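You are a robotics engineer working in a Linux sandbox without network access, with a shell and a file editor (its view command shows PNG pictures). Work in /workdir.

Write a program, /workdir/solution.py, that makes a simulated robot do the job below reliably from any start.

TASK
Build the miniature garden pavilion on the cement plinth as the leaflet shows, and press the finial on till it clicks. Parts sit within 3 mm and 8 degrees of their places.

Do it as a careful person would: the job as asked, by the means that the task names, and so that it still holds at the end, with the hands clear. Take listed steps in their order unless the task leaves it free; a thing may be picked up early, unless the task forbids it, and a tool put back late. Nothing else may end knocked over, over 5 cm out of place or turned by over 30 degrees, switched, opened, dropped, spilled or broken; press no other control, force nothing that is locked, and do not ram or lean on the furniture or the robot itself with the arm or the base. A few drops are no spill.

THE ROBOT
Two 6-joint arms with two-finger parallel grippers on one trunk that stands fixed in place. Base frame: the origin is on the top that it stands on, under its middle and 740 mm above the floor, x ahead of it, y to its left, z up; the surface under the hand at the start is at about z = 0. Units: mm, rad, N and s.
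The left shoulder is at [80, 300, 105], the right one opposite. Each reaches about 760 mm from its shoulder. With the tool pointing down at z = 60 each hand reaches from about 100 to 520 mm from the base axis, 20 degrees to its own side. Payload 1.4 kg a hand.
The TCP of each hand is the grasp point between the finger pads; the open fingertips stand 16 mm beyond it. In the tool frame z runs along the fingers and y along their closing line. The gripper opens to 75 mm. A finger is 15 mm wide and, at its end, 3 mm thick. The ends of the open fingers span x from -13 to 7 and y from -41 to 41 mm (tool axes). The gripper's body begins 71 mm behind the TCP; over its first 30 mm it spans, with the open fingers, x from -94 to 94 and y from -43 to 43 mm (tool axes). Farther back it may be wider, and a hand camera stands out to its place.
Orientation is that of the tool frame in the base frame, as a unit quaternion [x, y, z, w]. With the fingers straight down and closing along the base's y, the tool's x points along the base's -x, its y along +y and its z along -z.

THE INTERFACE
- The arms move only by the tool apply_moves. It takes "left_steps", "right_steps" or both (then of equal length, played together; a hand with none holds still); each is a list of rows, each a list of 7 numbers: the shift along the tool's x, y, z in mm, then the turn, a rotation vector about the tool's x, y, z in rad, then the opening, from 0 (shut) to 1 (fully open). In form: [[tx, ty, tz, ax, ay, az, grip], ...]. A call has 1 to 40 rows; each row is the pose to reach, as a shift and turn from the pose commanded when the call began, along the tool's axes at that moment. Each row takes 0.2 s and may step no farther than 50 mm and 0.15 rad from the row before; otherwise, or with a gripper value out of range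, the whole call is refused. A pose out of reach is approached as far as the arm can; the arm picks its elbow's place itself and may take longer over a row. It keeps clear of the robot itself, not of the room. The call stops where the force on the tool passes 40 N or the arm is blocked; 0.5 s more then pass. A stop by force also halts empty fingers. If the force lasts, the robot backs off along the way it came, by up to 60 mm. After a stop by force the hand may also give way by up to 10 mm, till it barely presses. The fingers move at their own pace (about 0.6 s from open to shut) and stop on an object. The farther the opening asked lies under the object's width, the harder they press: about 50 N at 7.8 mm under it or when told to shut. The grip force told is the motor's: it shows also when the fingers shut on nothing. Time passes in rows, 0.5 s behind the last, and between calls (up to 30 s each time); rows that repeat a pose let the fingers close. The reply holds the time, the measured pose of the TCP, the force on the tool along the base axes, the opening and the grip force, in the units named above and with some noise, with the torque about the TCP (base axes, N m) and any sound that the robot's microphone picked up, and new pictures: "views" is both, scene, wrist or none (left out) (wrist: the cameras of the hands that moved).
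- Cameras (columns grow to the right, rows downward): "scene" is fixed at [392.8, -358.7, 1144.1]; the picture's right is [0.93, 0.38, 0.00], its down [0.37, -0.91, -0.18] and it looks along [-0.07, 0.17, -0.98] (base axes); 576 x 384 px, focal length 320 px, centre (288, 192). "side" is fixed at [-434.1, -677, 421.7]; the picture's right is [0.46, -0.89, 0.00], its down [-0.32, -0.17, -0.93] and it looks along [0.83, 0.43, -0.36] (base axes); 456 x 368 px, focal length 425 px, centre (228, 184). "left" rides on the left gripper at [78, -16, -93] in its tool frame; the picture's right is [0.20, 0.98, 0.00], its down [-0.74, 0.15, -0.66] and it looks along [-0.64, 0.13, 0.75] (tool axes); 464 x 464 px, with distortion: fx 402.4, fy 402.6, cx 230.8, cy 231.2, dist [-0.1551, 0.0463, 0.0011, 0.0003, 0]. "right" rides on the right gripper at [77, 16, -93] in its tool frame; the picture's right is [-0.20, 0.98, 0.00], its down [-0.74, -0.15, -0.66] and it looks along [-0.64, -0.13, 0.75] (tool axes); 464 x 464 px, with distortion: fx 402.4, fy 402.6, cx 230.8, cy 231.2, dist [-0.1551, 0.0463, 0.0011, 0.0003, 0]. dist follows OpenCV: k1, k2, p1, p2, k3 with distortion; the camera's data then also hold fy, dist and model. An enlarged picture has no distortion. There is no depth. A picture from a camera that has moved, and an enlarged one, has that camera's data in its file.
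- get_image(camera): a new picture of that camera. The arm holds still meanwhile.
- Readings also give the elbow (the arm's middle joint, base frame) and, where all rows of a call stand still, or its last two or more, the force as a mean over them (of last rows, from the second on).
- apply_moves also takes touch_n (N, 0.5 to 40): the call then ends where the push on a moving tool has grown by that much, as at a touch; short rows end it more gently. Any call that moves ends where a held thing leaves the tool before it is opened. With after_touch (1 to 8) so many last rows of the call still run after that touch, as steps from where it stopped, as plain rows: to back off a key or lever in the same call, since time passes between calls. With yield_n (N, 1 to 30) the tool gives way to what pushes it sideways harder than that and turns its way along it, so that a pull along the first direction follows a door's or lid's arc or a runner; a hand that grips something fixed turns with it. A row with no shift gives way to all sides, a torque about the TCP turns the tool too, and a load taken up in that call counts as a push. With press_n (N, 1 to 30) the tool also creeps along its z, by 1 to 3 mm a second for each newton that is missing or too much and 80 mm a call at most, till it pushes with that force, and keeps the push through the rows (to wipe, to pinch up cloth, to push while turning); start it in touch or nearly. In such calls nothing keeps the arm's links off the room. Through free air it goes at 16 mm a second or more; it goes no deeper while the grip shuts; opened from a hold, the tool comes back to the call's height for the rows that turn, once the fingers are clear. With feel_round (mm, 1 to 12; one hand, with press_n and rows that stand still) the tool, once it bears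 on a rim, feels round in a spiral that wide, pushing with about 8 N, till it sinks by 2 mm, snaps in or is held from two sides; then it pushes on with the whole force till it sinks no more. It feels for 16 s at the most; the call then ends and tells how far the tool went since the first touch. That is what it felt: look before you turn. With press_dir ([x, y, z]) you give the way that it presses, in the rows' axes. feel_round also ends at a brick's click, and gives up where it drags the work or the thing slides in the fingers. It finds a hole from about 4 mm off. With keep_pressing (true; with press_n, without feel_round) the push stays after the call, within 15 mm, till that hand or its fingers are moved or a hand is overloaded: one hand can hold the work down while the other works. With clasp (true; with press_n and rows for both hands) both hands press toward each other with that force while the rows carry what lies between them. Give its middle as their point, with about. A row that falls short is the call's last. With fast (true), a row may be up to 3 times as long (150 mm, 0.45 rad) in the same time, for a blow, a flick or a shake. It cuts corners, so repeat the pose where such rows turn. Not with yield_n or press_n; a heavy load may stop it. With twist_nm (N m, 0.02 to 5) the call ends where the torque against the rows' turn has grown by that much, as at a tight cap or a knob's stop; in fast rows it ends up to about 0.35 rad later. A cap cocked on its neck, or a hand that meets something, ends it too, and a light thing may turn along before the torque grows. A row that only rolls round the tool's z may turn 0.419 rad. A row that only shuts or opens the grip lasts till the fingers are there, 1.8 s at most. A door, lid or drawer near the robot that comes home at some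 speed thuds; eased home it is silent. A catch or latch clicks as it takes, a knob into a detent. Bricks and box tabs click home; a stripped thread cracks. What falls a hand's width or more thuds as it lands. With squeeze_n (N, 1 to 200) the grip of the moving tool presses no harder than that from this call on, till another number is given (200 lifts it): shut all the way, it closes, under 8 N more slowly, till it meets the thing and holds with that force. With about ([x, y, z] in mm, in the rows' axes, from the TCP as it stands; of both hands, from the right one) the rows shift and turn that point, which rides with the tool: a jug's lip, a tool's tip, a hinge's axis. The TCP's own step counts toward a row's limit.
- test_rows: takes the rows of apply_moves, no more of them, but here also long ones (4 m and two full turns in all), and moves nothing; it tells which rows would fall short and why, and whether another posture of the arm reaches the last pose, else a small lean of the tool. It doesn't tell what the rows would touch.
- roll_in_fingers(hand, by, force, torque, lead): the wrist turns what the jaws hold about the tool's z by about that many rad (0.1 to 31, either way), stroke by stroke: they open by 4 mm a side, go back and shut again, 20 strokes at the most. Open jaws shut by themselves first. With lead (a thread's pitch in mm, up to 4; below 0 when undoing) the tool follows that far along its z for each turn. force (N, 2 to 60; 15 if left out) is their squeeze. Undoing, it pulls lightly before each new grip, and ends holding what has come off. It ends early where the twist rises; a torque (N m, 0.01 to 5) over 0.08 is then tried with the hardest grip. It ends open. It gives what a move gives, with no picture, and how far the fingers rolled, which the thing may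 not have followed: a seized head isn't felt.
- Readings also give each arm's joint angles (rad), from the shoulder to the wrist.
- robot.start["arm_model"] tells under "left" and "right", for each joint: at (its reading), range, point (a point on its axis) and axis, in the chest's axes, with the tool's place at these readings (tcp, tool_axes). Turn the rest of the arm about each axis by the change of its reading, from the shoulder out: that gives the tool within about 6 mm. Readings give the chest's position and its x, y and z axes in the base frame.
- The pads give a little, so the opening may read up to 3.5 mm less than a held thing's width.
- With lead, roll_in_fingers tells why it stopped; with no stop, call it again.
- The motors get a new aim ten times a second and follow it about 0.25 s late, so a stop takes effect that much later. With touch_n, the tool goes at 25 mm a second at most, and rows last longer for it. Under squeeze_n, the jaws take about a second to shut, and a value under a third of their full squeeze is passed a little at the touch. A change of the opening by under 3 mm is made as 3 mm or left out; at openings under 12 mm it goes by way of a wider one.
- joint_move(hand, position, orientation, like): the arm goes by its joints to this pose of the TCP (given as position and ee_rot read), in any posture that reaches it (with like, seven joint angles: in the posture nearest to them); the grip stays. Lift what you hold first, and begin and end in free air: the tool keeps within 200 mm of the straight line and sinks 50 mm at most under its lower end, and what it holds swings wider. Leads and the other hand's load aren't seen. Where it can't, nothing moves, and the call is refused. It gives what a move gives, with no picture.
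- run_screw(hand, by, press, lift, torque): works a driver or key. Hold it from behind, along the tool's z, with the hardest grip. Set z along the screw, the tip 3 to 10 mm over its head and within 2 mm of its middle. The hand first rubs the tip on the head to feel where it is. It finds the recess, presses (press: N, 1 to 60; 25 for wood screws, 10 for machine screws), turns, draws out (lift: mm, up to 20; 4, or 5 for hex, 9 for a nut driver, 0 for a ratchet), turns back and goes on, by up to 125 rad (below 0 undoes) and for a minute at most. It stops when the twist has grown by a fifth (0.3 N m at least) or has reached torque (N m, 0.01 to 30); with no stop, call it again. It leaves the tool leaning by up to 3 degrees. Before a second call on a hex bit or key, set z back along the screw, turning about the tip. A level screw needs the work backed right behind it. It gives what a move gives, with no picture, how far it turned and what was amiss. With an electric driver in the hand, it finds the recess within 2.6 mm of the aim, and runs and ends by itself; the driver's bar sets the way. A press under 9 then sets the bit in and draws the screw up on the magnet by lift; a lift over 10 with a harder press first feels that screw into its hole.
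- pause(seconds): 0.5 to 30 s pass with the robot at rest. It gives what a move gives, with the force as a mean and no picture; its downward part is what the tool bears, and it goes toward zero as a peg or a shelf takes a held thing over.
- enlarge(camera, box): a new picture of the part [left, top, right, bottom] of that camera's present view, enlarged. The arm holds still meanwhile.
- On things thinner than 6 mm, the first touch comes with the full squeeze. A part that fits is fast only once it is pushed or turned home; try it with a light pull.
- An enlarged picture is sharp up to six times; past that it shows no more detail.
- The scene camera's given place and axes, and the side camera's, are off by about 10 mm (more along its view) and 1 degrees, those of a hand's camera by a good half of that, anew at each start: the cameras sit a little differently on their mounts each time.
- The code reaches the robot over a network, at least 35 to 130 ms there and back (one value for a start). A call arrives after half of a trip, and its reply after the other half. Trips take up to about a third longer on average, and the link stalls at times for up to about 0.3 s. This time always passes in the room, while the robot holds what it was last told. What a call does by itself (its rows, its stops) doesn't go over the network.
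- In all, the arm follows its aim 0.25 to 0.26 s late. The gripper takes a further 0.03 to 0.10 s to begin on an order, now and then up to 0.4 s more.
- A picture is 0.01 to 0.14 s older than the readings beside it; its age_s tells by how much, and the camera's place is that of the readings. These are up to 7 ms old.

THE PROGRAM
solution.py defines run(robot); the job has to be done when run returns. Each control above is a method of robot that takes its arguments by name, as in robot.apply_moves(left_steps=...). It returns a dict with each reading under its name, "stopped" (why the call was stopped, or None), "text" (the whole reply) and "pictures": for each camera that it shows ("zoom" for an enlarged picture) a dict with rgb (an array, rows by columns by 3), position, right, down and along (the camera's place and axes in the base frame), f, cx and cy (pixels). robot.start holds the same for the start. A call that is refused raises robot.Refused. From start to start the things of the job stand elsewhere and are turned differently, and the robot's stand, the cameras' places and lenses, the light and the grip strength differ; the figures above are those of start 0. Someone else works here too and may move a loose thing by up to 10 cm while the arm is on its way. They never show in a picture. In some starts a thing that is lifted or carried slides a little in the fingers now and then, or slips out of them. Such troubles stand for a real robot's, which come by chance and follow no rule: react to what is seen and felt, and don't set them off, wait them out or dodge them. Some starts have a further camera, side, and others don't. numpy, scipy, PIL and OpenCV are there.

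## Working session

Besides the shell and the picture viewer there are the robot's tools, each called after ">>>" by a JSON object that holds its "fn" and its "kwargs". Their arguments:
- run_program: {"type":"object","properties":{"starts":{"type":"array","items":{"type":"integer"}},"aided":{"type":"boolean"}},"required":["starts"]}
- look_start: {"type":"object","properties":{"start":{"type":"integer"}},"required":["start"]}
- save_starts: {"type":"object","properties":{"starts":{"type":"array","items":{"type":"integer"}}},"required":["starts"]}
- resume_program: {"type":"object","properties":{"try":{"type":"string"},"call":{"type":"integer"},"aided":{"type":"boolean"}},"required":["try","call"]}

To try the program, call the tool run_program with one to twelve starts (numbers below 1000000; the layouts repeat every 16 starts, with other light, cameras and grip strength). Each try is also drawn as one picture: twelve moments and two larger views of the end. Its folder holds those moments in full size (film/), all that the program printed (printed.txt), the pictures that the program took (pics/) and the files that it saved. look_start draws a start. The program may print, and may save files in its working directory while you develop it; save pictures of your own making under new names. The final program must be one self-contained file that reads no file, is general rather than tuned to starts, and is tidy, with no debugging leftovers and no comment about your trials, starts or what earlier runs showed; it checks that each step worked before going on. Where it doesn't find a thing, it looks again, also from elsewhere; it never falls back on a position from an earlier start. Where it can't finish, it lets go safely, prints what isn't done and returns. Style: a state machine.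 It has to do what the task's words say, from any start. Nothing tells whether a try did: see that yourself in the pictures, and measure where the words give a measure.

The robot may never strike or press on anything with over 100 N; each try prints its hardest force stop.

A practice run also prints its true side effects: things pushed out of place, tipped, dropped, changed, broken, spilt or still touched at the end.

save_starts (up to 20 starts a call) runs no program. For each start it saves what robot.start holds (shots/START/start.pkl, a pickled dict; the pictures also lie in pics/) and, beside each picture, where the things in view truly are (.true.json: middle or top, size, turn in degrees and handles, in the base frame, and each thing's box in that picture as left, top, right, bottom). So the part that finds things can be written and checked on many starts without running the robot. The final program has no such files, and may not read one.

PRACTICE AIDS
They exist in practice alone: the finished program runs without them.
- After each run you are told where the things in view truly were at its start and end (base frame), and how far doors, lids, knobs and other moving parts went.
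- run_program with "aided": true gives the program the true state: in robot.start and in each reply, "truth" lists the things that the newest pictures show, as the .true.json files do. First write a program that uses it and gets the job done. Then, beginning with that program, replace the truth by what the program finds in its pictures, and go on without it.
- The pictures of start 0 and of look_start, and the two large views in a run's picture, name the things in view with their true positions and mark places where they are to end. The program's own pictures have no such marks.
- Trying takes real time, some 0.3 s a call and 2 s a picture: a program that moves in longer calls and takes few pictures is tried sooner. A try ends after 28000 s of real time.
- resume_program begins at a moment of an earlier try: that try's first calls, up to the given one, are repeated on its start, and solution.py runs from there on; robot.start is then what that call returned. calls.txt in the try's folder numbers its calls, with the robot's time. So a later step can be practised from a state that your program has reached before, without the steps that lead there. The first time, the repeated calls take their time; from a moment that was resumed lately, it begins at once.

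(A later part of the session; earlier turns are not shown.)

>>> {"fn": "run_program", "kwargs": {"starts": [184,185,186,187,188,189,190,191]}}

```text
start 184: the program ran to its end; ended at 1267 s after 846 calls; force stops 0; side effects: none; picture: runs/063_start184/film.png
truly, at the start (base frame, mm): cement plinth middle [402.0, -193.0, 15.0], turned -175.0 degrees; step block middle [222.0, -165.0, 10.0], turned 115.0 degrees; miniature table middle [194.0, -375.0, 19.0], turned 17.0 degrees; grooved post middle [230.0, 162.0, 56.0], turned -95.0 degrees; grooved post middle [225.0, 102.0, 56.0], turned -95.0 degrees; grooved post middle [220.0, 43.0, 56.0], turned -95.0 degrees; grooved post middle [216.0, -17.0, 56.0], turned -95.0 degrees; low railing middle [277.0, 123.0, 22.0], turned -95.0 degrees; low railing middle [268.0, 14.0, 22.0], turned -95.0 degrees; lattice screen middle [314.0, 65.0, 41.0], turned -95.0 degrees; beam frame middle [450.0, 113.0, 6.0], turned 153.0 degrees; large roof middle [604.0, -370.0, 32.0], turned 73.0 degrees; small roof middle [342.0, -549.0, 25.0], turned -36.0 degrees; finial middle [449.0, -332.0, 7.0], turned 75.0 degrees; parts holder middle [268.0, 69.0, 9.0], turned -95.0 degrees; leaflet middle [644.0, 130.0, 133.0], turned -90.0 degrees
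truly, at the end (base frame, mm): cement plinth middle [402.0, -193.0, 15.0], turned -175.0 degrees; step block middle [396.0, -121.0, 17.0], turned -176.0 degrees; miniature table middle [403.0, -211.0, 37.0], turned -47.0 degrees; grooved post middle [358.0, -262.0, 68.0], turned -175.0 degrees; grooved post middle [350.0, -162.0, 68.0], turned -175.0 degrees; grooved post middle [458.0, -254.0, 68.0], turned -175.0 degrees; grooved post middle [449.0, -154.0, 68.0], turned -175.0 degrees; low railing middle [354.0, -211.0, 46.0], turned -85.0 degrees; low railing middle [454.0, -203.0, 46.0], turned -85.0 degrees; lattice screen middle [408.0, -257.0, 65.0], turned -175.0 degrees; beam frame middle [404.0, -207.0, 116.0], turned 95.0 degrees; large roof middle [404.0, -208.0, 146.0], turned 95.0 degrees; small roof middle [404.0, -208.0, 196.0], turned 5.0 degrees; finial middle [404.0, -208.0, 225.0], turned -148.0 degrees
The step block is in its place.
The drum stool is in its place.
The drum stool is in its place.
The miniature table is in its place.
The grooved post is in its place.
The grooved post is in its place.
The grooved post is in its place.
The grooved post is in its place.
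The lattice screen is in its place.
The low railing is in its place.
The low railing is in its place.
reach: the beam frame is not under the fingers
The beam frame is in its place.
The large roof is in its place.
The small roof is in its place.
The finial is in its place.
The pavilion is built, and the finial has clicked on.

start 185: the program ran to its end; ended at 1326 s after 915 calls; force stops 0; side effects: none; picture: runs/063_start185/film.png
truly, at the start (base frame, mm): cement plinth middle [416.0, -223.0, 15.0], turned 85.0 degrees; step block middle [231.0, -293.0, 10.0], turned 1.0 degrees; miniature table middle [244.0, -209.0, 19.0], turned 102.0 degrees; drum stool middle [499.0, -475.0, 13.0], turned 4.0 degrees; drum stool middle [507.0, -550.0, 13.0], turned -53.0 degrees; grooved post middle [109.0, 77.0, 56.0], turned -58.0 degrees; grooved post middle [141.0, 26.0, 56.0], turned -58.0 degrees; grooved post middle [172.0, -25.0, 56.0], turned -58.0 degrees; grooved post middle [204.0, -76.0, 56.0], turned -58.0 degrees; low railing middle [170.0, 73.0, 22.0], turned -58.0 degrees; low railing middle [228.0, -20.0, 22.0], turned -58.0 degrees; lattice screen middle [234.0, 49.0, 41.0], turned -58.0 degrees; beam frame middle [424.0, -24.0, 6.0], turned -73.0 degrees; large roof middle [341.0, -474.0, 32.0], turned -16.0 degrees; small roof middle [177.0, -534.0, 25.0], turned 76.0 degrees; finial middle [613.0, -528.0, 7.0], turned -117.0 degrees
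truly, at the end (base frame, mm): cement plinth middle [416.0, -223.0, 15.0], turned 85.0 degrees; step block middle [488.0, -230.0, 17.0], turned 85.0 degrees; miniature table middle [397.0, -222.0, 37.0], turned 87.0 degrees; drum stool middle [418.0, -194.0, 31.0], turned 60.0 degrees; drum stool middle [413.0, -252.0, 31.0], turned -6.0 degrees; grooved post middle [347.0, -267.0, 68.0], turned -95.0 degrees; grooved post middle [356.0, -167.0, 68.0], turned 175.0 degrees; grooved post middle [447.0, -276.0, 68.0], turned -95.0 degrees; grooved post middle [456.0, -176.0, 68.0], turned -95.0 degrees; low railing middle [397.0, -271.0, 46.0], turned 175.0 degrees; low railing middle [406.0, -172.0, 46.0], turned 175.0 degrees; lattice screen middle [351.0, -217.0, 65.0], turned -95.0 degrees; beam frame middle [402.0, -221.0, 116.0], turned -95.0 degrees; large roof middle [402.0, -221.0, 146.0], turned -5.0 degrees; small roof middle [402.0, -221.0, 196.0], turned 175.0 degrees; finial middle [402.0, -221.0, 225.0], turned 137.0 degrees
The step block is in its place.
The drum stool is in its place.
The drum stool is in its place.
The miniature table is in its place.
The grooved post is in its place.
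The grooved post is in its place.
The grooved post is in its place.
withdraw: the grooved post does not go into its place
The grooved post is in its place.
The lattice screen is in its place.
The low railing is in its place.
The low railing is in its place.
The beam frame is in its place.
The large roof is in its place.
The small roof is in its place.
The finial is in its place.
The pavilion is built, and the finial has clicked on.

start 186: the program ran to its end; ended at 1590 s after 1311 calls; force stops 0; side effects: none; picture: runs/063_start186/film.png
truly, at the start (base frame, mm): cement plinth middle [495.0, 204.0, 15.0], turned 179.0 degrees; step block middle [286.0, 204.0, 10.0], turned -126.0 degrees; miniature table middle [368.0, 269.0, 19.0], turned 80.0 degrees; drum stool middle [210.0, 125.0, 13.0], turned -75.0 degrees; drum stool middle [198.0, -138.0, 13.0], turned -96.0 degrees; grooved post middle [165.0, 543.0, 56.0], turned -97.0 degrees; grooved post middle [158.0, 483.0, 56.0], turned -97.0 degrees; grooved post middle [151.0, 424.0, 56.0], turned -97.0 degrees; grooved post middle [144.0, 364.0, 56.0], turned -97.0 degrees; low railing middle [211.0, 502.0, 22.0], turned -97.0 degrees; low railing middle [198.0, 393.0, 22.0], turned -97.0 degrees; lattice screen middle [246.0, 443.0, 41.0], turned -97.0 degrees; beam frame middle [369.0, 429.0, 6.0], turned -17.0 degrees; large roof middle [466.0, -31.0, 32.0], turned 32.0 degrees; small roof middle [122.0, 142.0, 25.0], turned -148.0 degrees; finial middle [310.0, 75.0, 7.0], turned -40.0 degrees
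truly, at the end (base frame, mm): cement plinth middle [470.0, 207.0, 15.0], turned -176.0 degrees; step block middle [465.0, 279.0, 17.0], turned -176.0 degrees; miniature table middle [472.0, 188.0, 37.0], turned 80.0 degrees; drum stool middle [442.0, 204.0, 31.0], turned 25.0 degrees; grooved post middle [525.0, 146.0, 68.0], turned -176.0 degrees; grooved post middle [517.0, 246.0, 68.0], turned -176.0 degrees; grooved post middle [425.0, 139.0, 68.0], turned -176.0 degrees; grooved post middle [418.0, 239.0, 68.0], turned 5.0 degrees; low railing middle [421.0, 189.0, 46.0], turned 94.0 degrees; low railing middle [521.0, 196.0, 46.0], turned 94.0 degrees; lattice screen middle [475.0, 143.0, 65.0], turned -176.0 degrees; beam frame middle [472.0, 192.0, 116.0], turned 4.0 degrees; large roof middle [472.0, 192.0, 146.0], turned 94.0 degrees; small roof middle [472.0, 192.0, 196.0], turned 4.0 degrees; finial middle [472.0, 192.0, 225.0], turned 172.0 degrees
The step block is in its place.
The drum stool is in its place.
The drum stool is in its place.
The miniature table is in its place.
The grooved post is in its place.
The grooved post is in its place.
The grooved post is in its place.
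The grooved post is in its place.
The lattice screen is in its place.
The low railing is in its place.
The low railing is in its place.
The beam frame is in its place.
The large roof is in its place.
bring: the left arm was stopped: stopped in row 1 (left hand): the held thing left the tool; the commanded pose is now the measured one
The small roof is in its place.
The finial is in its place.
The pavilion is built, and the finial has clicked on.

start 187: the program ran to its end; ended at 1582 s after 1087 calls; force stops 0; side effects: none; picture: runs/063_start187/film.png
truly, at the start (base frame, mm): cement plinth middle [488.0, -225.0, 15.0], turned -4.0 degrees; step block middle [328.0, -163.0, 10.0], turned 146.0 degrees; miniature table middle [193.0, -271.0, 19.0], turned 98.0 degrees; drum stool middle [399.0, -441.0, 13.0], turned 169.0 degrees; drum stool middle [334.0, -596.0, 13.0], turned -3.0 degrees; grooved post middle [165.0, 117.0, 56.0], turned -57.0 degrees; grooved post middle [197.0, 66.0, 56.0], turned -57.0 degrees; grooved post middle [230.0, 16.0, 56.0], turned -57.0 degrees; grooved post middle [262.0, -35.0, 56.0], turned -57.0 degrees; low railing middle [226.0, 114.0, 22.0], turned -57.0 degrees; low railing middle [285.0, 22.0, 22.0], turned -57.0 degrees; lattice screen middle [291.0, 91.0, 41.0], turned -57.0 degrees; beam frame middle [452.0, 60.0, 6.0], turned 84.0 degrees; large roof middle [535.0, -521.0, 32.0], turned 112.0 degrees; small roof middle [186.0, -424.0, 25.0], turned 74.0 degrees; finial middle [258.0, -627.0, 7.0], turned 56.0 degrees
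truly, at the end (base frame, mm): cement plinth middle [502.0, -242.0, 15.0], turned -20.0 degrees; step block middle [478.0, -310.0, 17.0], turned -19.0 degrees; miniature table middle [509.0, -224.0, 37.0], turned 78.0 degrees; drum stool middle [475.0, -232.0, 31.0], turned 2.0 degrees; grooved post middle [443.0, -258.0, 68.0], turned 160.0 degrees; grooved post middle [477.0, -164.0, 68.0], turned 160.0 degrees; grooved post middle [247.0, -800.0, 8.0], turned -51.0 degrees; grooved post middle [571.0, -198.0, 68.0], turned -110.0 degrees; low railing middle [460.0, -211.0, 46.0], turned -110.0 degrees; low railing middle [553.0, -246.0, 46.0], turned -110.0 degrees; lattice screen middle [524.0, -181.0, 65.0], turned 160.0 degrees; beam frame middle [508.0, -228.0, 116.0], turned 70.0 degrees; large roof middle [508.0, -227.0, 146.0], turned 161.0 degrees; small roof middle [507.0, -227.0, 195.0], turned 161.0 degrees; finial middle [507.0, -227.0, 225.0], turned -162.0 degrees
The step block is in its place.
The drum stool is in its place.
The drum stool is in its place.
grasp: the right arm was stopped: stopped in row 9 (right hand): the held thing left the tool; the commanded pose is now the measured one
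The miniature table is in its place.
The grooved post is in its place.
The grooved post is in its place.
The grooved post is in its place.
The grooved post is in its place.
The lattice screen is in its place.
grasp: the fingers shut to 14.6 mm on the low railing
pick: the low railing is not where it was
The low railing is in its place.
The low railing is in its place.
The beam frame is in its place.
The large roof is in its place.
The small roof is in its place.
The finial is in its place.
The pavilion is built, and the finial has clicked on.

start 188: the program ran to its end; ended at 1100 s after 789 calls; force stops 0; side effects: none; picture: runs/063_start188/film.png
truly, at the start (base frame, mm): cement plinth middle [406.0, -209.0, 15.0], turned -4.0 degrees; step block middle [255.0, -486.0, 10.0], turned 60.0 degrees; miniature table middle [272.0, -254.0, 19.0], turned -131.0 degrees; drum stool middle [168.0, -619.0, 13.0], turned -43.0 degrees; grooved post middle [150.0, 130.0, 56.0], turned -80.0 degrees; grooved post middle [160.0, 71.0, 56.0], turned -80.0 degrees; grooved post middle [171.0, 12.0, 56.0], turned -80.0 degrees; grooved post middle [181.0, -47.0, 56.0], turned -80.0 degrees; low railing middle [205.0, 105.0, 22.0], turned -80.0 degrees; low railing middle [224.0, -4.0, 22.0], turned -80.0 degrees; lattice screen middle [256.0, 58.0, 41.0], turned -80.0 degrees; beam frame middle [434.0, 105.0, 6.0], turned -68.0 degrees; large roof middle [417.0, -410.0, 32.0], turned -88.0 degrees; small roof middle [621.0, -477.0, 25.0], turned -15.0 degrees; finial middle [173.0, -530.0, 7.0], turned -74.0 degrees; leaflet middle [638.0, 151.0, 133.0], turned -86.0 degrees
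truly, at the end (base frame, mm): cement plinth middle [406.0, -209.0, 15.0], turned -4.0 degrees; step block middle [400.0, -281.0, 17.0], turned -4.0 degrees; miniature table middle [407.0, -190.0, 37.0], turned -128.0 degrees; drum stool middle [377.0, -205.0, 31.0], turned 45.0 degrees; grooved post middle [354.0, -240.0, 68.0], turned 176.0 degrees; grooved post middle [362.0, -140.0, 68.0], turned 176.0 degrees; grooved post middle [461.0, -148.0, 68.0], turned 176.0 degrees; grooved post middle [454.0, -247.0, 68.0], turned 176.0 degrees; low railing middle [357.0, -190.0, 46.0], turned -94.0 degrees; low railing middle [457.0, -197.0, 46.0], turned -94.0 degrees; lattice screen middle [412.0, -144.0, 65.0], turned 176.0 degrees; beam frame middle [408.0, -194.0, 116.0], turned -94.0 degrees; large roof middle [409.0, -194.0, 146.0], turned -94.0 degrees; small roof middle [409.0, -193.0, 196.0], turned -4.0 degrees; finial middle [409.0, -193.0, 225.0], turned -170.0 degrees
The step block is in its place.
The miniature table is in its place.
The drum stool is in its place.
The drum stool is in its place.
The grooved post is in its place.
The grooved post is in its place.
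The grooved post is in its place.
The grooved post is in its place.
The lattice screen is in its place.
The low railing is in its place.
The low railing is in its place.
The beam frame is in its place.
The large roof is in its place.
The small roof is in its place.
The finial is in its place.
The pavilion is built, and the finial has clicked on.

start 189: the program ran to its end; ended at 1395 s after 1156 calls; force stops 0; side effects: none; picture: runs/063_start189/film.png
truly, at the start (base frame, mm): cement plinth middle [353.0, -99.0, 15.0], turned -101.0 degrees; step block middle [202.0, -372.0, 10.0], turned 133.0 degrees; miniature table middle [200.0, -219.0, 19.0], turned 52.0 degrees; drum stool middle [188.0, -454.0, 13.0], turned -177.0 degrees; grooved post middle [174.0, 230.0, 56.0], turned -76.0 degrees; grooved post middle [188.0, 171.0, 56.0], turned -76.0 degrees; grooved post middle [202.0, 113.0, 56.0], turned -76.0 degrees; grooved post middle [216.0, 55.0, 56.0], turned -76.0 degrees; low railing middle [231.0, 207.0, 22.0], turned -76.0 degrees; low railing middle [257.0, 101.0, 22.0], turned -76.0 degrees; lattice screen middle [284.0, 164.0, 41.0], turned -76.0 degrees; beam frame middle [443.0, 134.0, 6.0], turned -59.0 degrees; large roof middle [414.0, -315.0, 32.0], turned -88.0 degrees; small roof middle [295.0, -464.0, 25.0], turned -80.0 degrees; finial middle [541.0, -253.0, 7.0], turned -136.0 degrees; parts holder middle [239.0, 153.0, 9.0], turned -76.0 degrees
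truly, at the end (base frame, mm): cement plinth middle [353.0, -99.0, 15.0], turned -101.0 degrees; step block middle [283.0, -85.0, 17.0], turned -101.0 degrees; miniature table middle [371.0, -102.0, 37.0], turned 97.0 degrees; grooved post middle [309.0, -141.0, 68.0], turned 169.0 degrees; grooved post middle [408.0, -160.0, 68.0], turned 169.0 degrees; grooved post middle [328.0, -42.0, 68.0], turned 169.0 degrees; grooved post middle [426.0, -61.0, 68.0], turned 169.0 degrees; low railing middle [358.0, -150.0, 46.0], turned 169.0 degrees; low railing middle [377.0, -52.0, 46.0], turned 169.0 degrees; lattice screen middle [417.0, -111.0, 65.0], turned -101.0 degrees; beam frame middle [368.0, -101.0, 116.0], turned -101.0 degrees; large roof middle [368.0, -101.0, 146.0], turned -101.0 degrees; small roof middle [368.0, -100.0, 196.0], turned -11.0 degrees; finial middle [368.0, -100.0, 225.0], turned 164.0 degrees
The step block is in its place.
The drum stool is in its place.
The drum stool is in its place.
The miniature table is in its place.
The grooved post is in its place.
The grooved post is in its place.
The grooved post is in its place.
The grooved post is in its place.
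The lattice screen is in its place.
The low railing is in its place.
withdraw: the low railing does not go into its place
The low railing is in its place.
The beam frame is in its place.
The large roof is in its place.
The small roof is in its place.
The finial is in its place.
The pavilion is built, and the finial has clicked on.

start 190: the program ran to its end; ended at 711 s after 772 calls; force stops 0; side effects: none; picture: runs/063_start190/film.png
truly, at the start (base frame, mm): cement plinth middle [469.0, -163.0, 15.0], turned 6.0 degrees; step block middle [303.0, -31.0, 10.0], turned -43.0 degrees; miniature table middle [312.0, -281.0, 19.0], turned 58.0 degrees; drum stool middle [230.0, -381.0, 13.0], turned 0.0 degrees; drum stool middle [347.0, -437.0, 13.0], turned 9.0 degrees; grooved post middle [141.0, 237.0, 56.0], turned -83.0 degrees; grooved post middle [149.0, 178.0, 56.0], turned -83.0 degrees; grooved post middle [156.0, 118.0, 56.0], turned -83.0 degrees; grooved post middle [163.0, 59.0, 56.0], turned -83.0 degrees; low railing middle [195.0, 209.0, 22.0], turned -83.0 degrees; low railing middle [209.0, 99.0, 22.0], turned -83.0 degrees; lattice screen middle [244.0, 159.0, 41.0], turned -83.0 degrees; beam frame middle [414.0, 139.0, 6.0], turned 70.0 degrees; large roof middle [562.0, -413.0, 32.0], turned -51.0 degrees; small roof middle [252.0, -134.0, 25.0], turned 5.0 degrees; leaflet middle [625.0, 294.0, 133.0], turned -93.0 degrees
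truly, at the end (base frame, mm): cement plinth middle [487.0, -166.0, 15.0], turned -12.0 degrees; step block middle [473.0, -237.0, 17.0], turned -12.0 degrees; miniature table middle [491.0, -148.0, 37.0], turned 68.0 degrees; drum stool middle [458.0, -159.0, 31.0], turned 56.0 degrees; drum stool middle [516.0, -171.0, 31.0], turned 33.0 degrees; grooved post middle [141.0, 239.0, 56.0], turned -83.0 degrees; grooved post middle [451.0, -93.0, 68.0], turned 168.0 degrees; grooved post middle [529.0, -210.0, 68.0], turned 169.0 degrees; grooved post middle [549.0, -112.0, 68.0], turned 169.0 degrees; low railing middle [195.0, 210.0, 22.0], turned -83.0 degrees; low railing middle [208.0, 100.0, 22.0], turned -83.0 degrees; lattice screen middle [243.0, 160.0, 41.0], turned -83.0 degrees; beam frame middle [414.0, 139.0, 6.0], turned 70.0 degrees; large roof middle [562.0, -413.0, 32.0], turned -51.0 degrees; small roof middle [252.0, -134.0, 25.0], turned 5.0 degrees; parts holder middle [197.0, 154.0, 9.0], turned -83.0 degrees
 (row 1: the arm would meet the other arm; short by 18.0 mm and 0.035 rad)
recover: the right arm was stopped: row 1 (row 1: the arm would meet the other arm; short by 8.0 mm and 0.017 rad)
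recover: the right arm was stopped: row 1 (row 1: the arm would meet the other arm; short by 14.0 mm and 0.017 rad)
recover: the right arm was stopped: row 2 (row 2: the arm would meet the other arm; short by 11.0 mm and 0.017 rad)
recover: the right arm was stopped: row 1 (row 1: the arm would meet the other arm; short by 12.0 mm and 0.017 rad)
recover: the right arm was stopped: row 2 (row 2: the arm would meet the other arm; short by 9.0 mm and 0.017 rad)
recover: the right arm was stopped: row 2 (row 2: the arm would meet the other arm; short by 4.0 mm and 0.0 rad)
recover: the right arm was stopped: row 1 (row 1: the arm would meet the other arm; short by 6.0 mm and 0.017 rad)
recover: the right arm was stopped: row 2 (row 2: the arm would meet the other arm; short by 18.0 mm and 0.035 rad)
recover: the right arm was stopped: row 2 (row 2: the arm would meet the other arm; short by 22.0 mm and 0.035 rad)
recover: the right arm was stopped: row 2 (row 2: the arm would meet the other arm; short by 21.0 mm and 0.035 rad)
recover: the right arm was stopped: row 2 (row 2: the arm would meet the other arm; short by 23.0 mm and 0.035 rad)
recover: the right arm was stopped: row 2 (row 2: the arm would meet the other arm; short by 22.0 mm and 0.035 rad)
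recover: the right arm was stopped: row 2 (row 2: the arm would meet the other arm; short by 24.0 mm and 0.035 rad)
recover: the right arm was stopped: row 2 (row 2: the arm would meet the other arm; short by 24.0 mm and 0.035 rad)
recover: the right arm was stopped: row 2 (row 2: the arm would meet the other arm; short by 24.0 mm and 0.035 rad)
recover: the right arm was stopped: row 2 (row 2: the arm would meet the other arm; short by 25.0 mm and 0.035 rad)
recover: the right arm was stopped: row 1 (row 1: the arm would meet the other arm; short by 4.0 mm and 0.0 rad)
recover: the right arm was stopped: row 1 (row 1: the arm would meet the other arm; short by 6.0 mm and 0.017 rad)
recover: the right arm was stopped: row 1 (row 1: the arm would meet the other arm; short by 9.0 mm and 0.017 rad)
recover: the right arm was stopped: row 1 (row 1: the arm would meet the other arm; short by 6.0 mm and 0.017 rad)
Not put in place: grooved post, lattice screen, low railing, low railing, beam frame, large roof, small roof, finial

start 191: the program ran to its end; ended at 1199 s after 847 calls; force stops 0; side effects: none; picture: runs/063_start191/film.png
truly, at the start (base frame, mm): cement plinth middle [340.0, -181.0, 15.0], turned -97.0 degrees; step block middle [308.0, -413.0, 10.0], turned 32.0 degrees; miniature table middle [507.0, -465.0, 19.0], turned 61.0 degrees; drum stool middle [247.0, -453.0, 13.0], turned 87.0 degrees; drum stool middle [99.0, -469.0, 13.0], turned -64.0 degrees; grooved post middle [239.0, 172.0, 56.0], turned -113.0 degrees; grooved post middle [216.0, 117.0, 56.0], turned -113.0 degrees; grooved post middle [192.0, 61.0, 56.0], turned -113.0 degrees; grooved post middle [169.0, 6.0, 56.0], turned -113.0 degrees; low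 railing middle [271.0, 120.0, 22.0], turned -113.0 degrees; low railing middle [229.0, 19.0, 22.0], turned -113.0 degrees; lattice screen middle [289.0, 53.0, 41.0], turned -113.0 degrees; beam frame middle [450.0, 23.0, 6.0], turned -92.0 degrees; large roof middle [574.0, -314.0, 32.0], turned 137.0 degrees; small roof middle [380.0, -619.0, 25.0], turned 17.0 degrees; finial middle [305.0, -325.0, 7.0], turned -12.0 degrees
truly, at the end (base frame, mm): cement plinth middle [340.0, -181.0, 15.0], turned -97.0 degrees; step block middle [268.0, -172.0, 17.0], turned -97.0 degrees; miniature table middle [359.0, -184.0, 37.0], turned 117.0 degrees; drum stool middle [337.0, -210.0, 31.0], turned 52.0 degrees; drum stool middle [344.0, -153.0, 31.0], turned -70.0 degrees; grooved post middle [299.0, -226.0, 68.0], turned 173.0 degrees; grooved post middle [399.0, -238.0, 68.0], turned 173.0 degrees; grooved post middle [311.0, -127.0, 68.0], turned 173.0 degrees; grooved post middle [411.0, -139.0, 68.0], turned 173.0 degrees; low railing middle [349.0, -232.0, 46.0], turned 173.0 degrees; low railing middle [361.0, -133.0, 46.0], turned 173.0 degrees; lattice screen middle [404.0, -188.0, 65.0], turned -97.0 degrees; beam frame middle [355.0, -182.0, 116.0], turned -97.0 degrees; large roof middle [356.0, -182.0, 146.0], turned 174.0 degrees; small roof middle [355.0, -182.0, 196.0], turned 84.0 degrees; finial middle [355.0, -182.0, 225.0], turned -144.0 degrees
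The step block is in its place.
reach: the drum stool is not under the fingers
The drum stool is in its place.
The drum stool is in its place.
The miniature table is in its place.
The grooved post is in its place.
The grooved post is in its place.
The grooved post is in its place.
The grooved post is in its place.
The lattice screen is in its place.
The low railing is in its place.
The low railing is in its place.
The beam frame is in its place.
The large roof is in its place.
The small roof is in its place.
The finial is in its place.
The pavilion is built, and the finial has clicked on.
```

View /workdir/runs/063_start187/film.png

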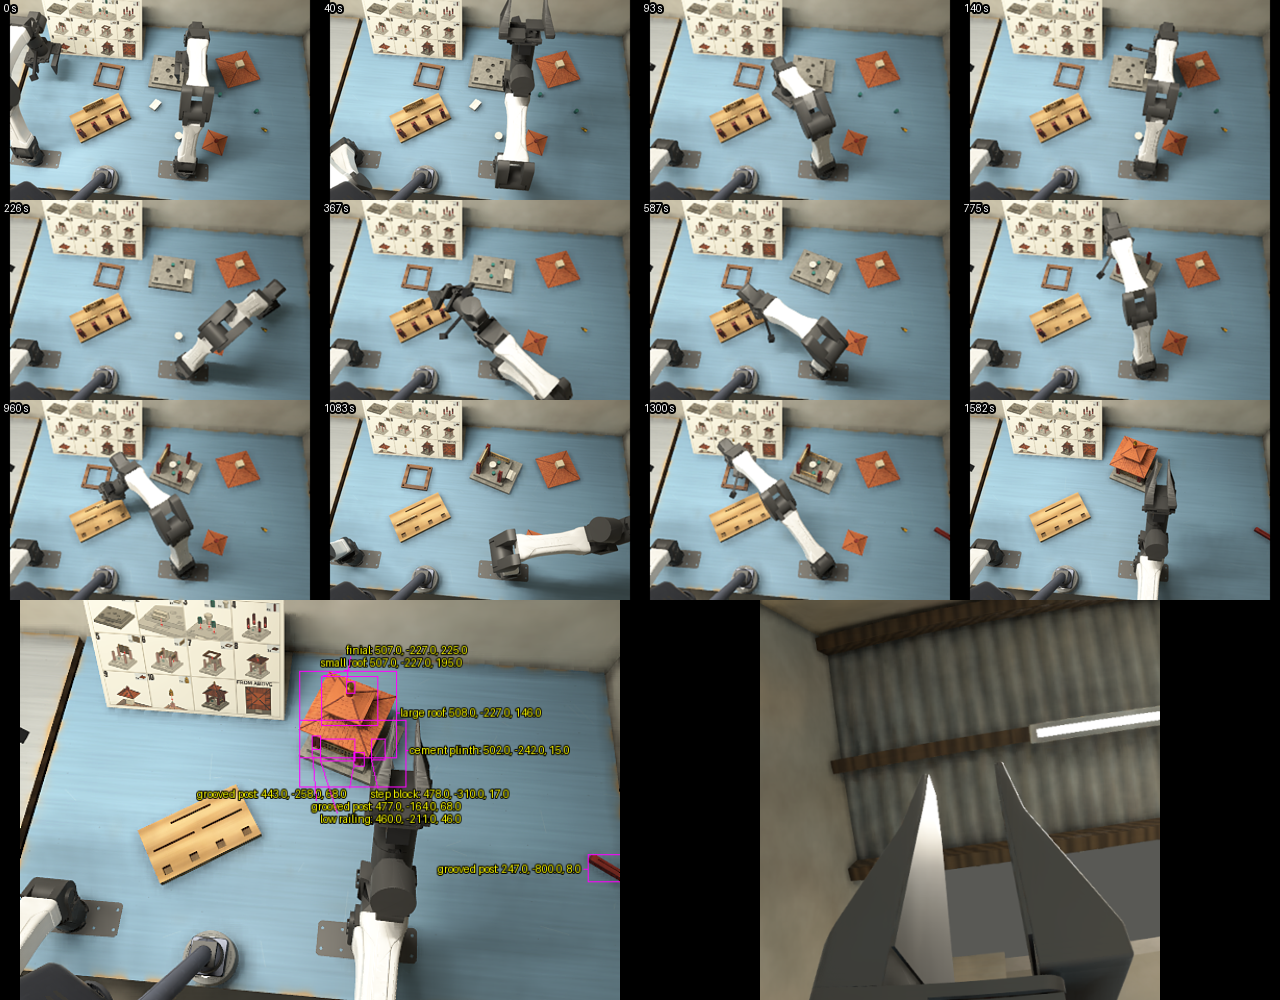

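```bash
cd /workdir && cat runs/063_start190/printed.txt | cut -c1-200 | head -24; ls runs/063_start187 runs/063_start187/film; ls runs/063_start187/pics | wc -l; head -c 1500 runs/063_start187/calls.txt
```

```text
The step block is in its place.
The drum stool is in its place.
The drum stool is in its place.
The miniature table is in its place.
The grooved post is in its place.
The grooved post is in its place.
The grooved post is in its place.
reach: the right arm was stopped: row 3 (row 3: the arm would meet the other arm; short by 12.0 mm and 0.017 rad)
recover: the right arm was stopped: row 3 (row 3: the arm would meet the other arm; short by 5.0 mm and 0.017 rad)
recover: the right arm was stopped: row 1 (row 1: the arm would meet the other arm; short by 16.0 mm and 0.017 rad)
recover: the right arm was stopped: row 1 (row 1: the arm would meet the other arm; short by 18.0 mm and 0.035 rad)
recover: the right arm was stopped: row 1 (row 1: the arm would meet the other arm; short by 8.0 mm and 0.017 rad)
recover: the right arm was stopped: row 1 (row 1: the arm would meet the other arm; short by 14.0 mm and 0.017 rad)
recover: the right arm was stopped: row 2 (row 2: the arm would meet the other arm; short by 11.0 mm and 0.017 rad)
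recover: the right arm was stopped: row 1 (row 1: the arm would meet the other arm; short by 12.0 mm and 0.017 rad)
recover: the right arm was stopped: row 2 (row 2: the arm would meet the other arm; short by 9.0 mm and 0.017 rad)
recover: the right arm was stopped: row 2 (row 2: the arm would meet the other arm; short by 4.0 mm and 0.0 rad)
recover: the right arm was stopped: row 1 (row 1: the arm would meet the other arm; short by 6.0 mm and 0.017 rad)
recover: the right arm was stopped: row 2 (row 2: the arm would meet the other arm; short by 18.0 mm and 0.035 rad)
recover: the right arm was stopped: row 2 (row 2: the arm would meet the other arm; short by 22.0 mm and 0.035 rad)
recover: the right arm was stopped: row 2 (row 2: the arm would meet the other arm; short by 21.0 mm and 0.035 rad)
recover: the right arm was stopped: row 2 (row 2: the arm would meet the other arm; short by 23.0 mm and 0.035 rad)
recover: the right arm was stopped: row 2 (row 2: the arm would meet the other arm; short by 22.0 mm and 0.035 rad)
recover: the right arm was stopped: row 2 (row 2: the arm would meet the other arm; short by 24.0 mm and 0.035 rad)
runs/063_start187:
calls.txt
film
film.png
pics
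printed.txt
solution.py

runs/063_start187/film:
00_0s.png
01_40s.png
02_93s.png
03_140s.png
04_226s.png
05_367s.png
06_587s.png
07_775s.png
08_960s.png
09_1083s.png
10_1300s.png
11_1582s.png
972
1 7.5 s apply_moves
2 8.2 s joint_move
3 15.8 s apply_moves
4 16.6 s joint_move
5 16.7 s get_image
6 19.3 s apply_moves
7 23.3 s apply_moves
8 23.4 s get_image
9 23.4 s enlarge
10 23.5 s enlarge
11 23.6 s enlarge
12 23.7 s enlarge
13 23.8 s enlarge
14 23.9 s enlarge
15 23.9 s enlarge
16 24.0 s enlarge
17 24.1 s enlarge
18 27.7 s enlarge
19 28.1 s enlarge
20 28.3 s enlarge
21 28.5 s enlarge
22 28.7 s enlarge
23 28.9 s enlarge
24 29.2 s enlarge
25 29.4 s enlarge
26 29.9 s enlarge
27 30.4 s enlarge
28 30.9 s enlarge
29 31.4 s enlarge
30 31.9 s enlarge
31 32.6 s enlarge
32 32.9 s enlarge
33 35.6 s apply_moves
34 39.6 s apply_moves
35 39.7 s get_image
36 39.8 s enlarge
37 39.9 s enlarge
38 39.9 s enlarge
39 40.0 s enlarge
40 40.1 s enlarge
41 40.2 s enlarge
42 40.2 s enlarge
43 40.3 s enlarge
44 40.4 s enlarge
45 43.5 s enlarge
46 43.7 s enlarge
47 44.0 s enlarge
48 44.2 s enlarge
49 44.5 s enlarge
50 47.9 s apply_moves
51 49.1 s apply_moves
52 54.5 s apply_moves
53 54.5 s enlarge
54 58.8 s apply_moves
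55 58.9 s enlarge
56 63.5 s apply_moves
57 63.6 s enlarge
58 67.2 s apply_moves
59 67.3 s enlarge
60 68.8 s apply_moves
61 72.7 s apply_moves
62 72.8 s enlarge
63 75.3 s apply_moves
64 75.4 s enlarge
65 78.5 s apply_moves
66 78.6 s enlarge
67 80.5 s apply_moves
68 82.7 s apply_moves
69 82.8 s enlarge
70 85.0 s apply_moves
71 85.1 s enlarge
72 87.5 s apply_moves
73 87.5 s enlarge
74 90.8 s apply_moves
75 90.9 s enlarge
76 91.9 s apply_moves
77 93.3 s apply_moves
78 95.7 s apply_moves
```

```bash
cd /workdir && awk '$2>880 && $2<1110' runs/063_start187/calls.txt | tr '\n' ';' | sed 's/apply_moves/M/g; s/enlarge/e/g; s/ s / /g'; echo; ls runs/063_start187/pics | sed -n '1,6p;600,610p'
```

```text
599 881.0 M;600 881.1 e;601 887.4 M;602 887.5 e;603 887.7 e;604 888.1 e;605 891.9 M;606 892.0 e;607 892.7 e;608 896.6 M;609 896.7 e;610 897.4 e;611 899.6 M;612 899.6 e;613 900.2 e;614 904.2 M;615 904.3 e;616 904.9 e;617 910.2 M;618 910.3 e;619 910.9 e;620 916.1 M;621 916.1 e;622 916.7 e;623 917.9 M;624 919.2 M;625 924.9 M;626 924.9 e;627 925.5 e;628 928.2 test_rows;629 928.3 test_rows;630 928.4 test_rows;631 928.5 test_rows;632 928.6 test_rows;633 928.6 test_rows;634 928.7 test_rows;635 928.8 test_rows;636 928.9 test_rows;637 929.0 test_rows;638 935.1 M;639 936.5 M;640 942.4 M;641 942.4 e;642 944.5 M;643 944.6 e;644 947.7 M;645 947.8 e;646 951.5 M;647 951.6 e;648 955.3 M;649 955.4 e;650 956.6 M;651 958.0 M;652 960.4 M;653 960.5 e;654 964.8 M;655 964.8 e;656 966.9 M;657 966.9 e;658 972.6 M;659 972.7 e;660 972.8 e;661 973.2 e;662 977.4 M;663 977.5 e;664 977.9 e;665 981.6 M;666 981.7 e;667 982.2 e;668 985.5 M;669 985.6 e;670 986.1 e;671 989.5 M;672 989.5 e;673 990.0 e;674 991.9 M;675 993.1 M;676 993.2 e;677 993.6 e;678 998.0 M;679 998.1 e;680 998.5 e;681 1003.0 M;682 1003.1 e;683 1003.4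 e;684 1006.9 M;685 1006.9 e;686 1007.2 e;687 1011.3 M;688 1011.4 e;689 1011.7 e;690 1013.0 M;691 1014.0 M;692 1016.2 M;693 1021.0 M;694 1021.1 e;695 1021.7 e;696 1026.0 M;697 1026.1 e;698 1029.9 M;699 1030.0 e;700 1033.0 M;701 1033.0 e;702 1039.8 M;703 1041.2 M;704 1048.3 M;705 1048.3 e;706 1050.8 M;707 1050.8 e;708 1056.9 M;709 1057.0 e;710 1058.3 M;711 1059.7 M;712 1060.7 M;713 1062.4 M;714 1066.2 M;715 1074.9 M;716 1076.2 M;717 1079.3 M;718 1083.3 M;719 1083.4 get_image;720 1083.5 e;721 1083.6 e;722 1083.7 e;723 1083.8 e;724 1083.8 e;725 1083.9 e;726 1084.0 e;727 1084.1 e;728 1084.2 e;729 1091.5 M;730 1092.8 M;731 1098.8 M;732 1098.9 e;733 1099.9 M;734 1101.8 M;735 1107.1 M;
000_left.json
000_left.png
000_right.json
000_right.png
000_scene.json
000_scene.png
612_zoom.png
614_zoom.json
614_zoom.png
615_zoom.json
615_zoom.png
617_zoom.json
617_zoom.png
618_zoom.json
618_zoom.png
620_zoom.json
620_zoom.png
```

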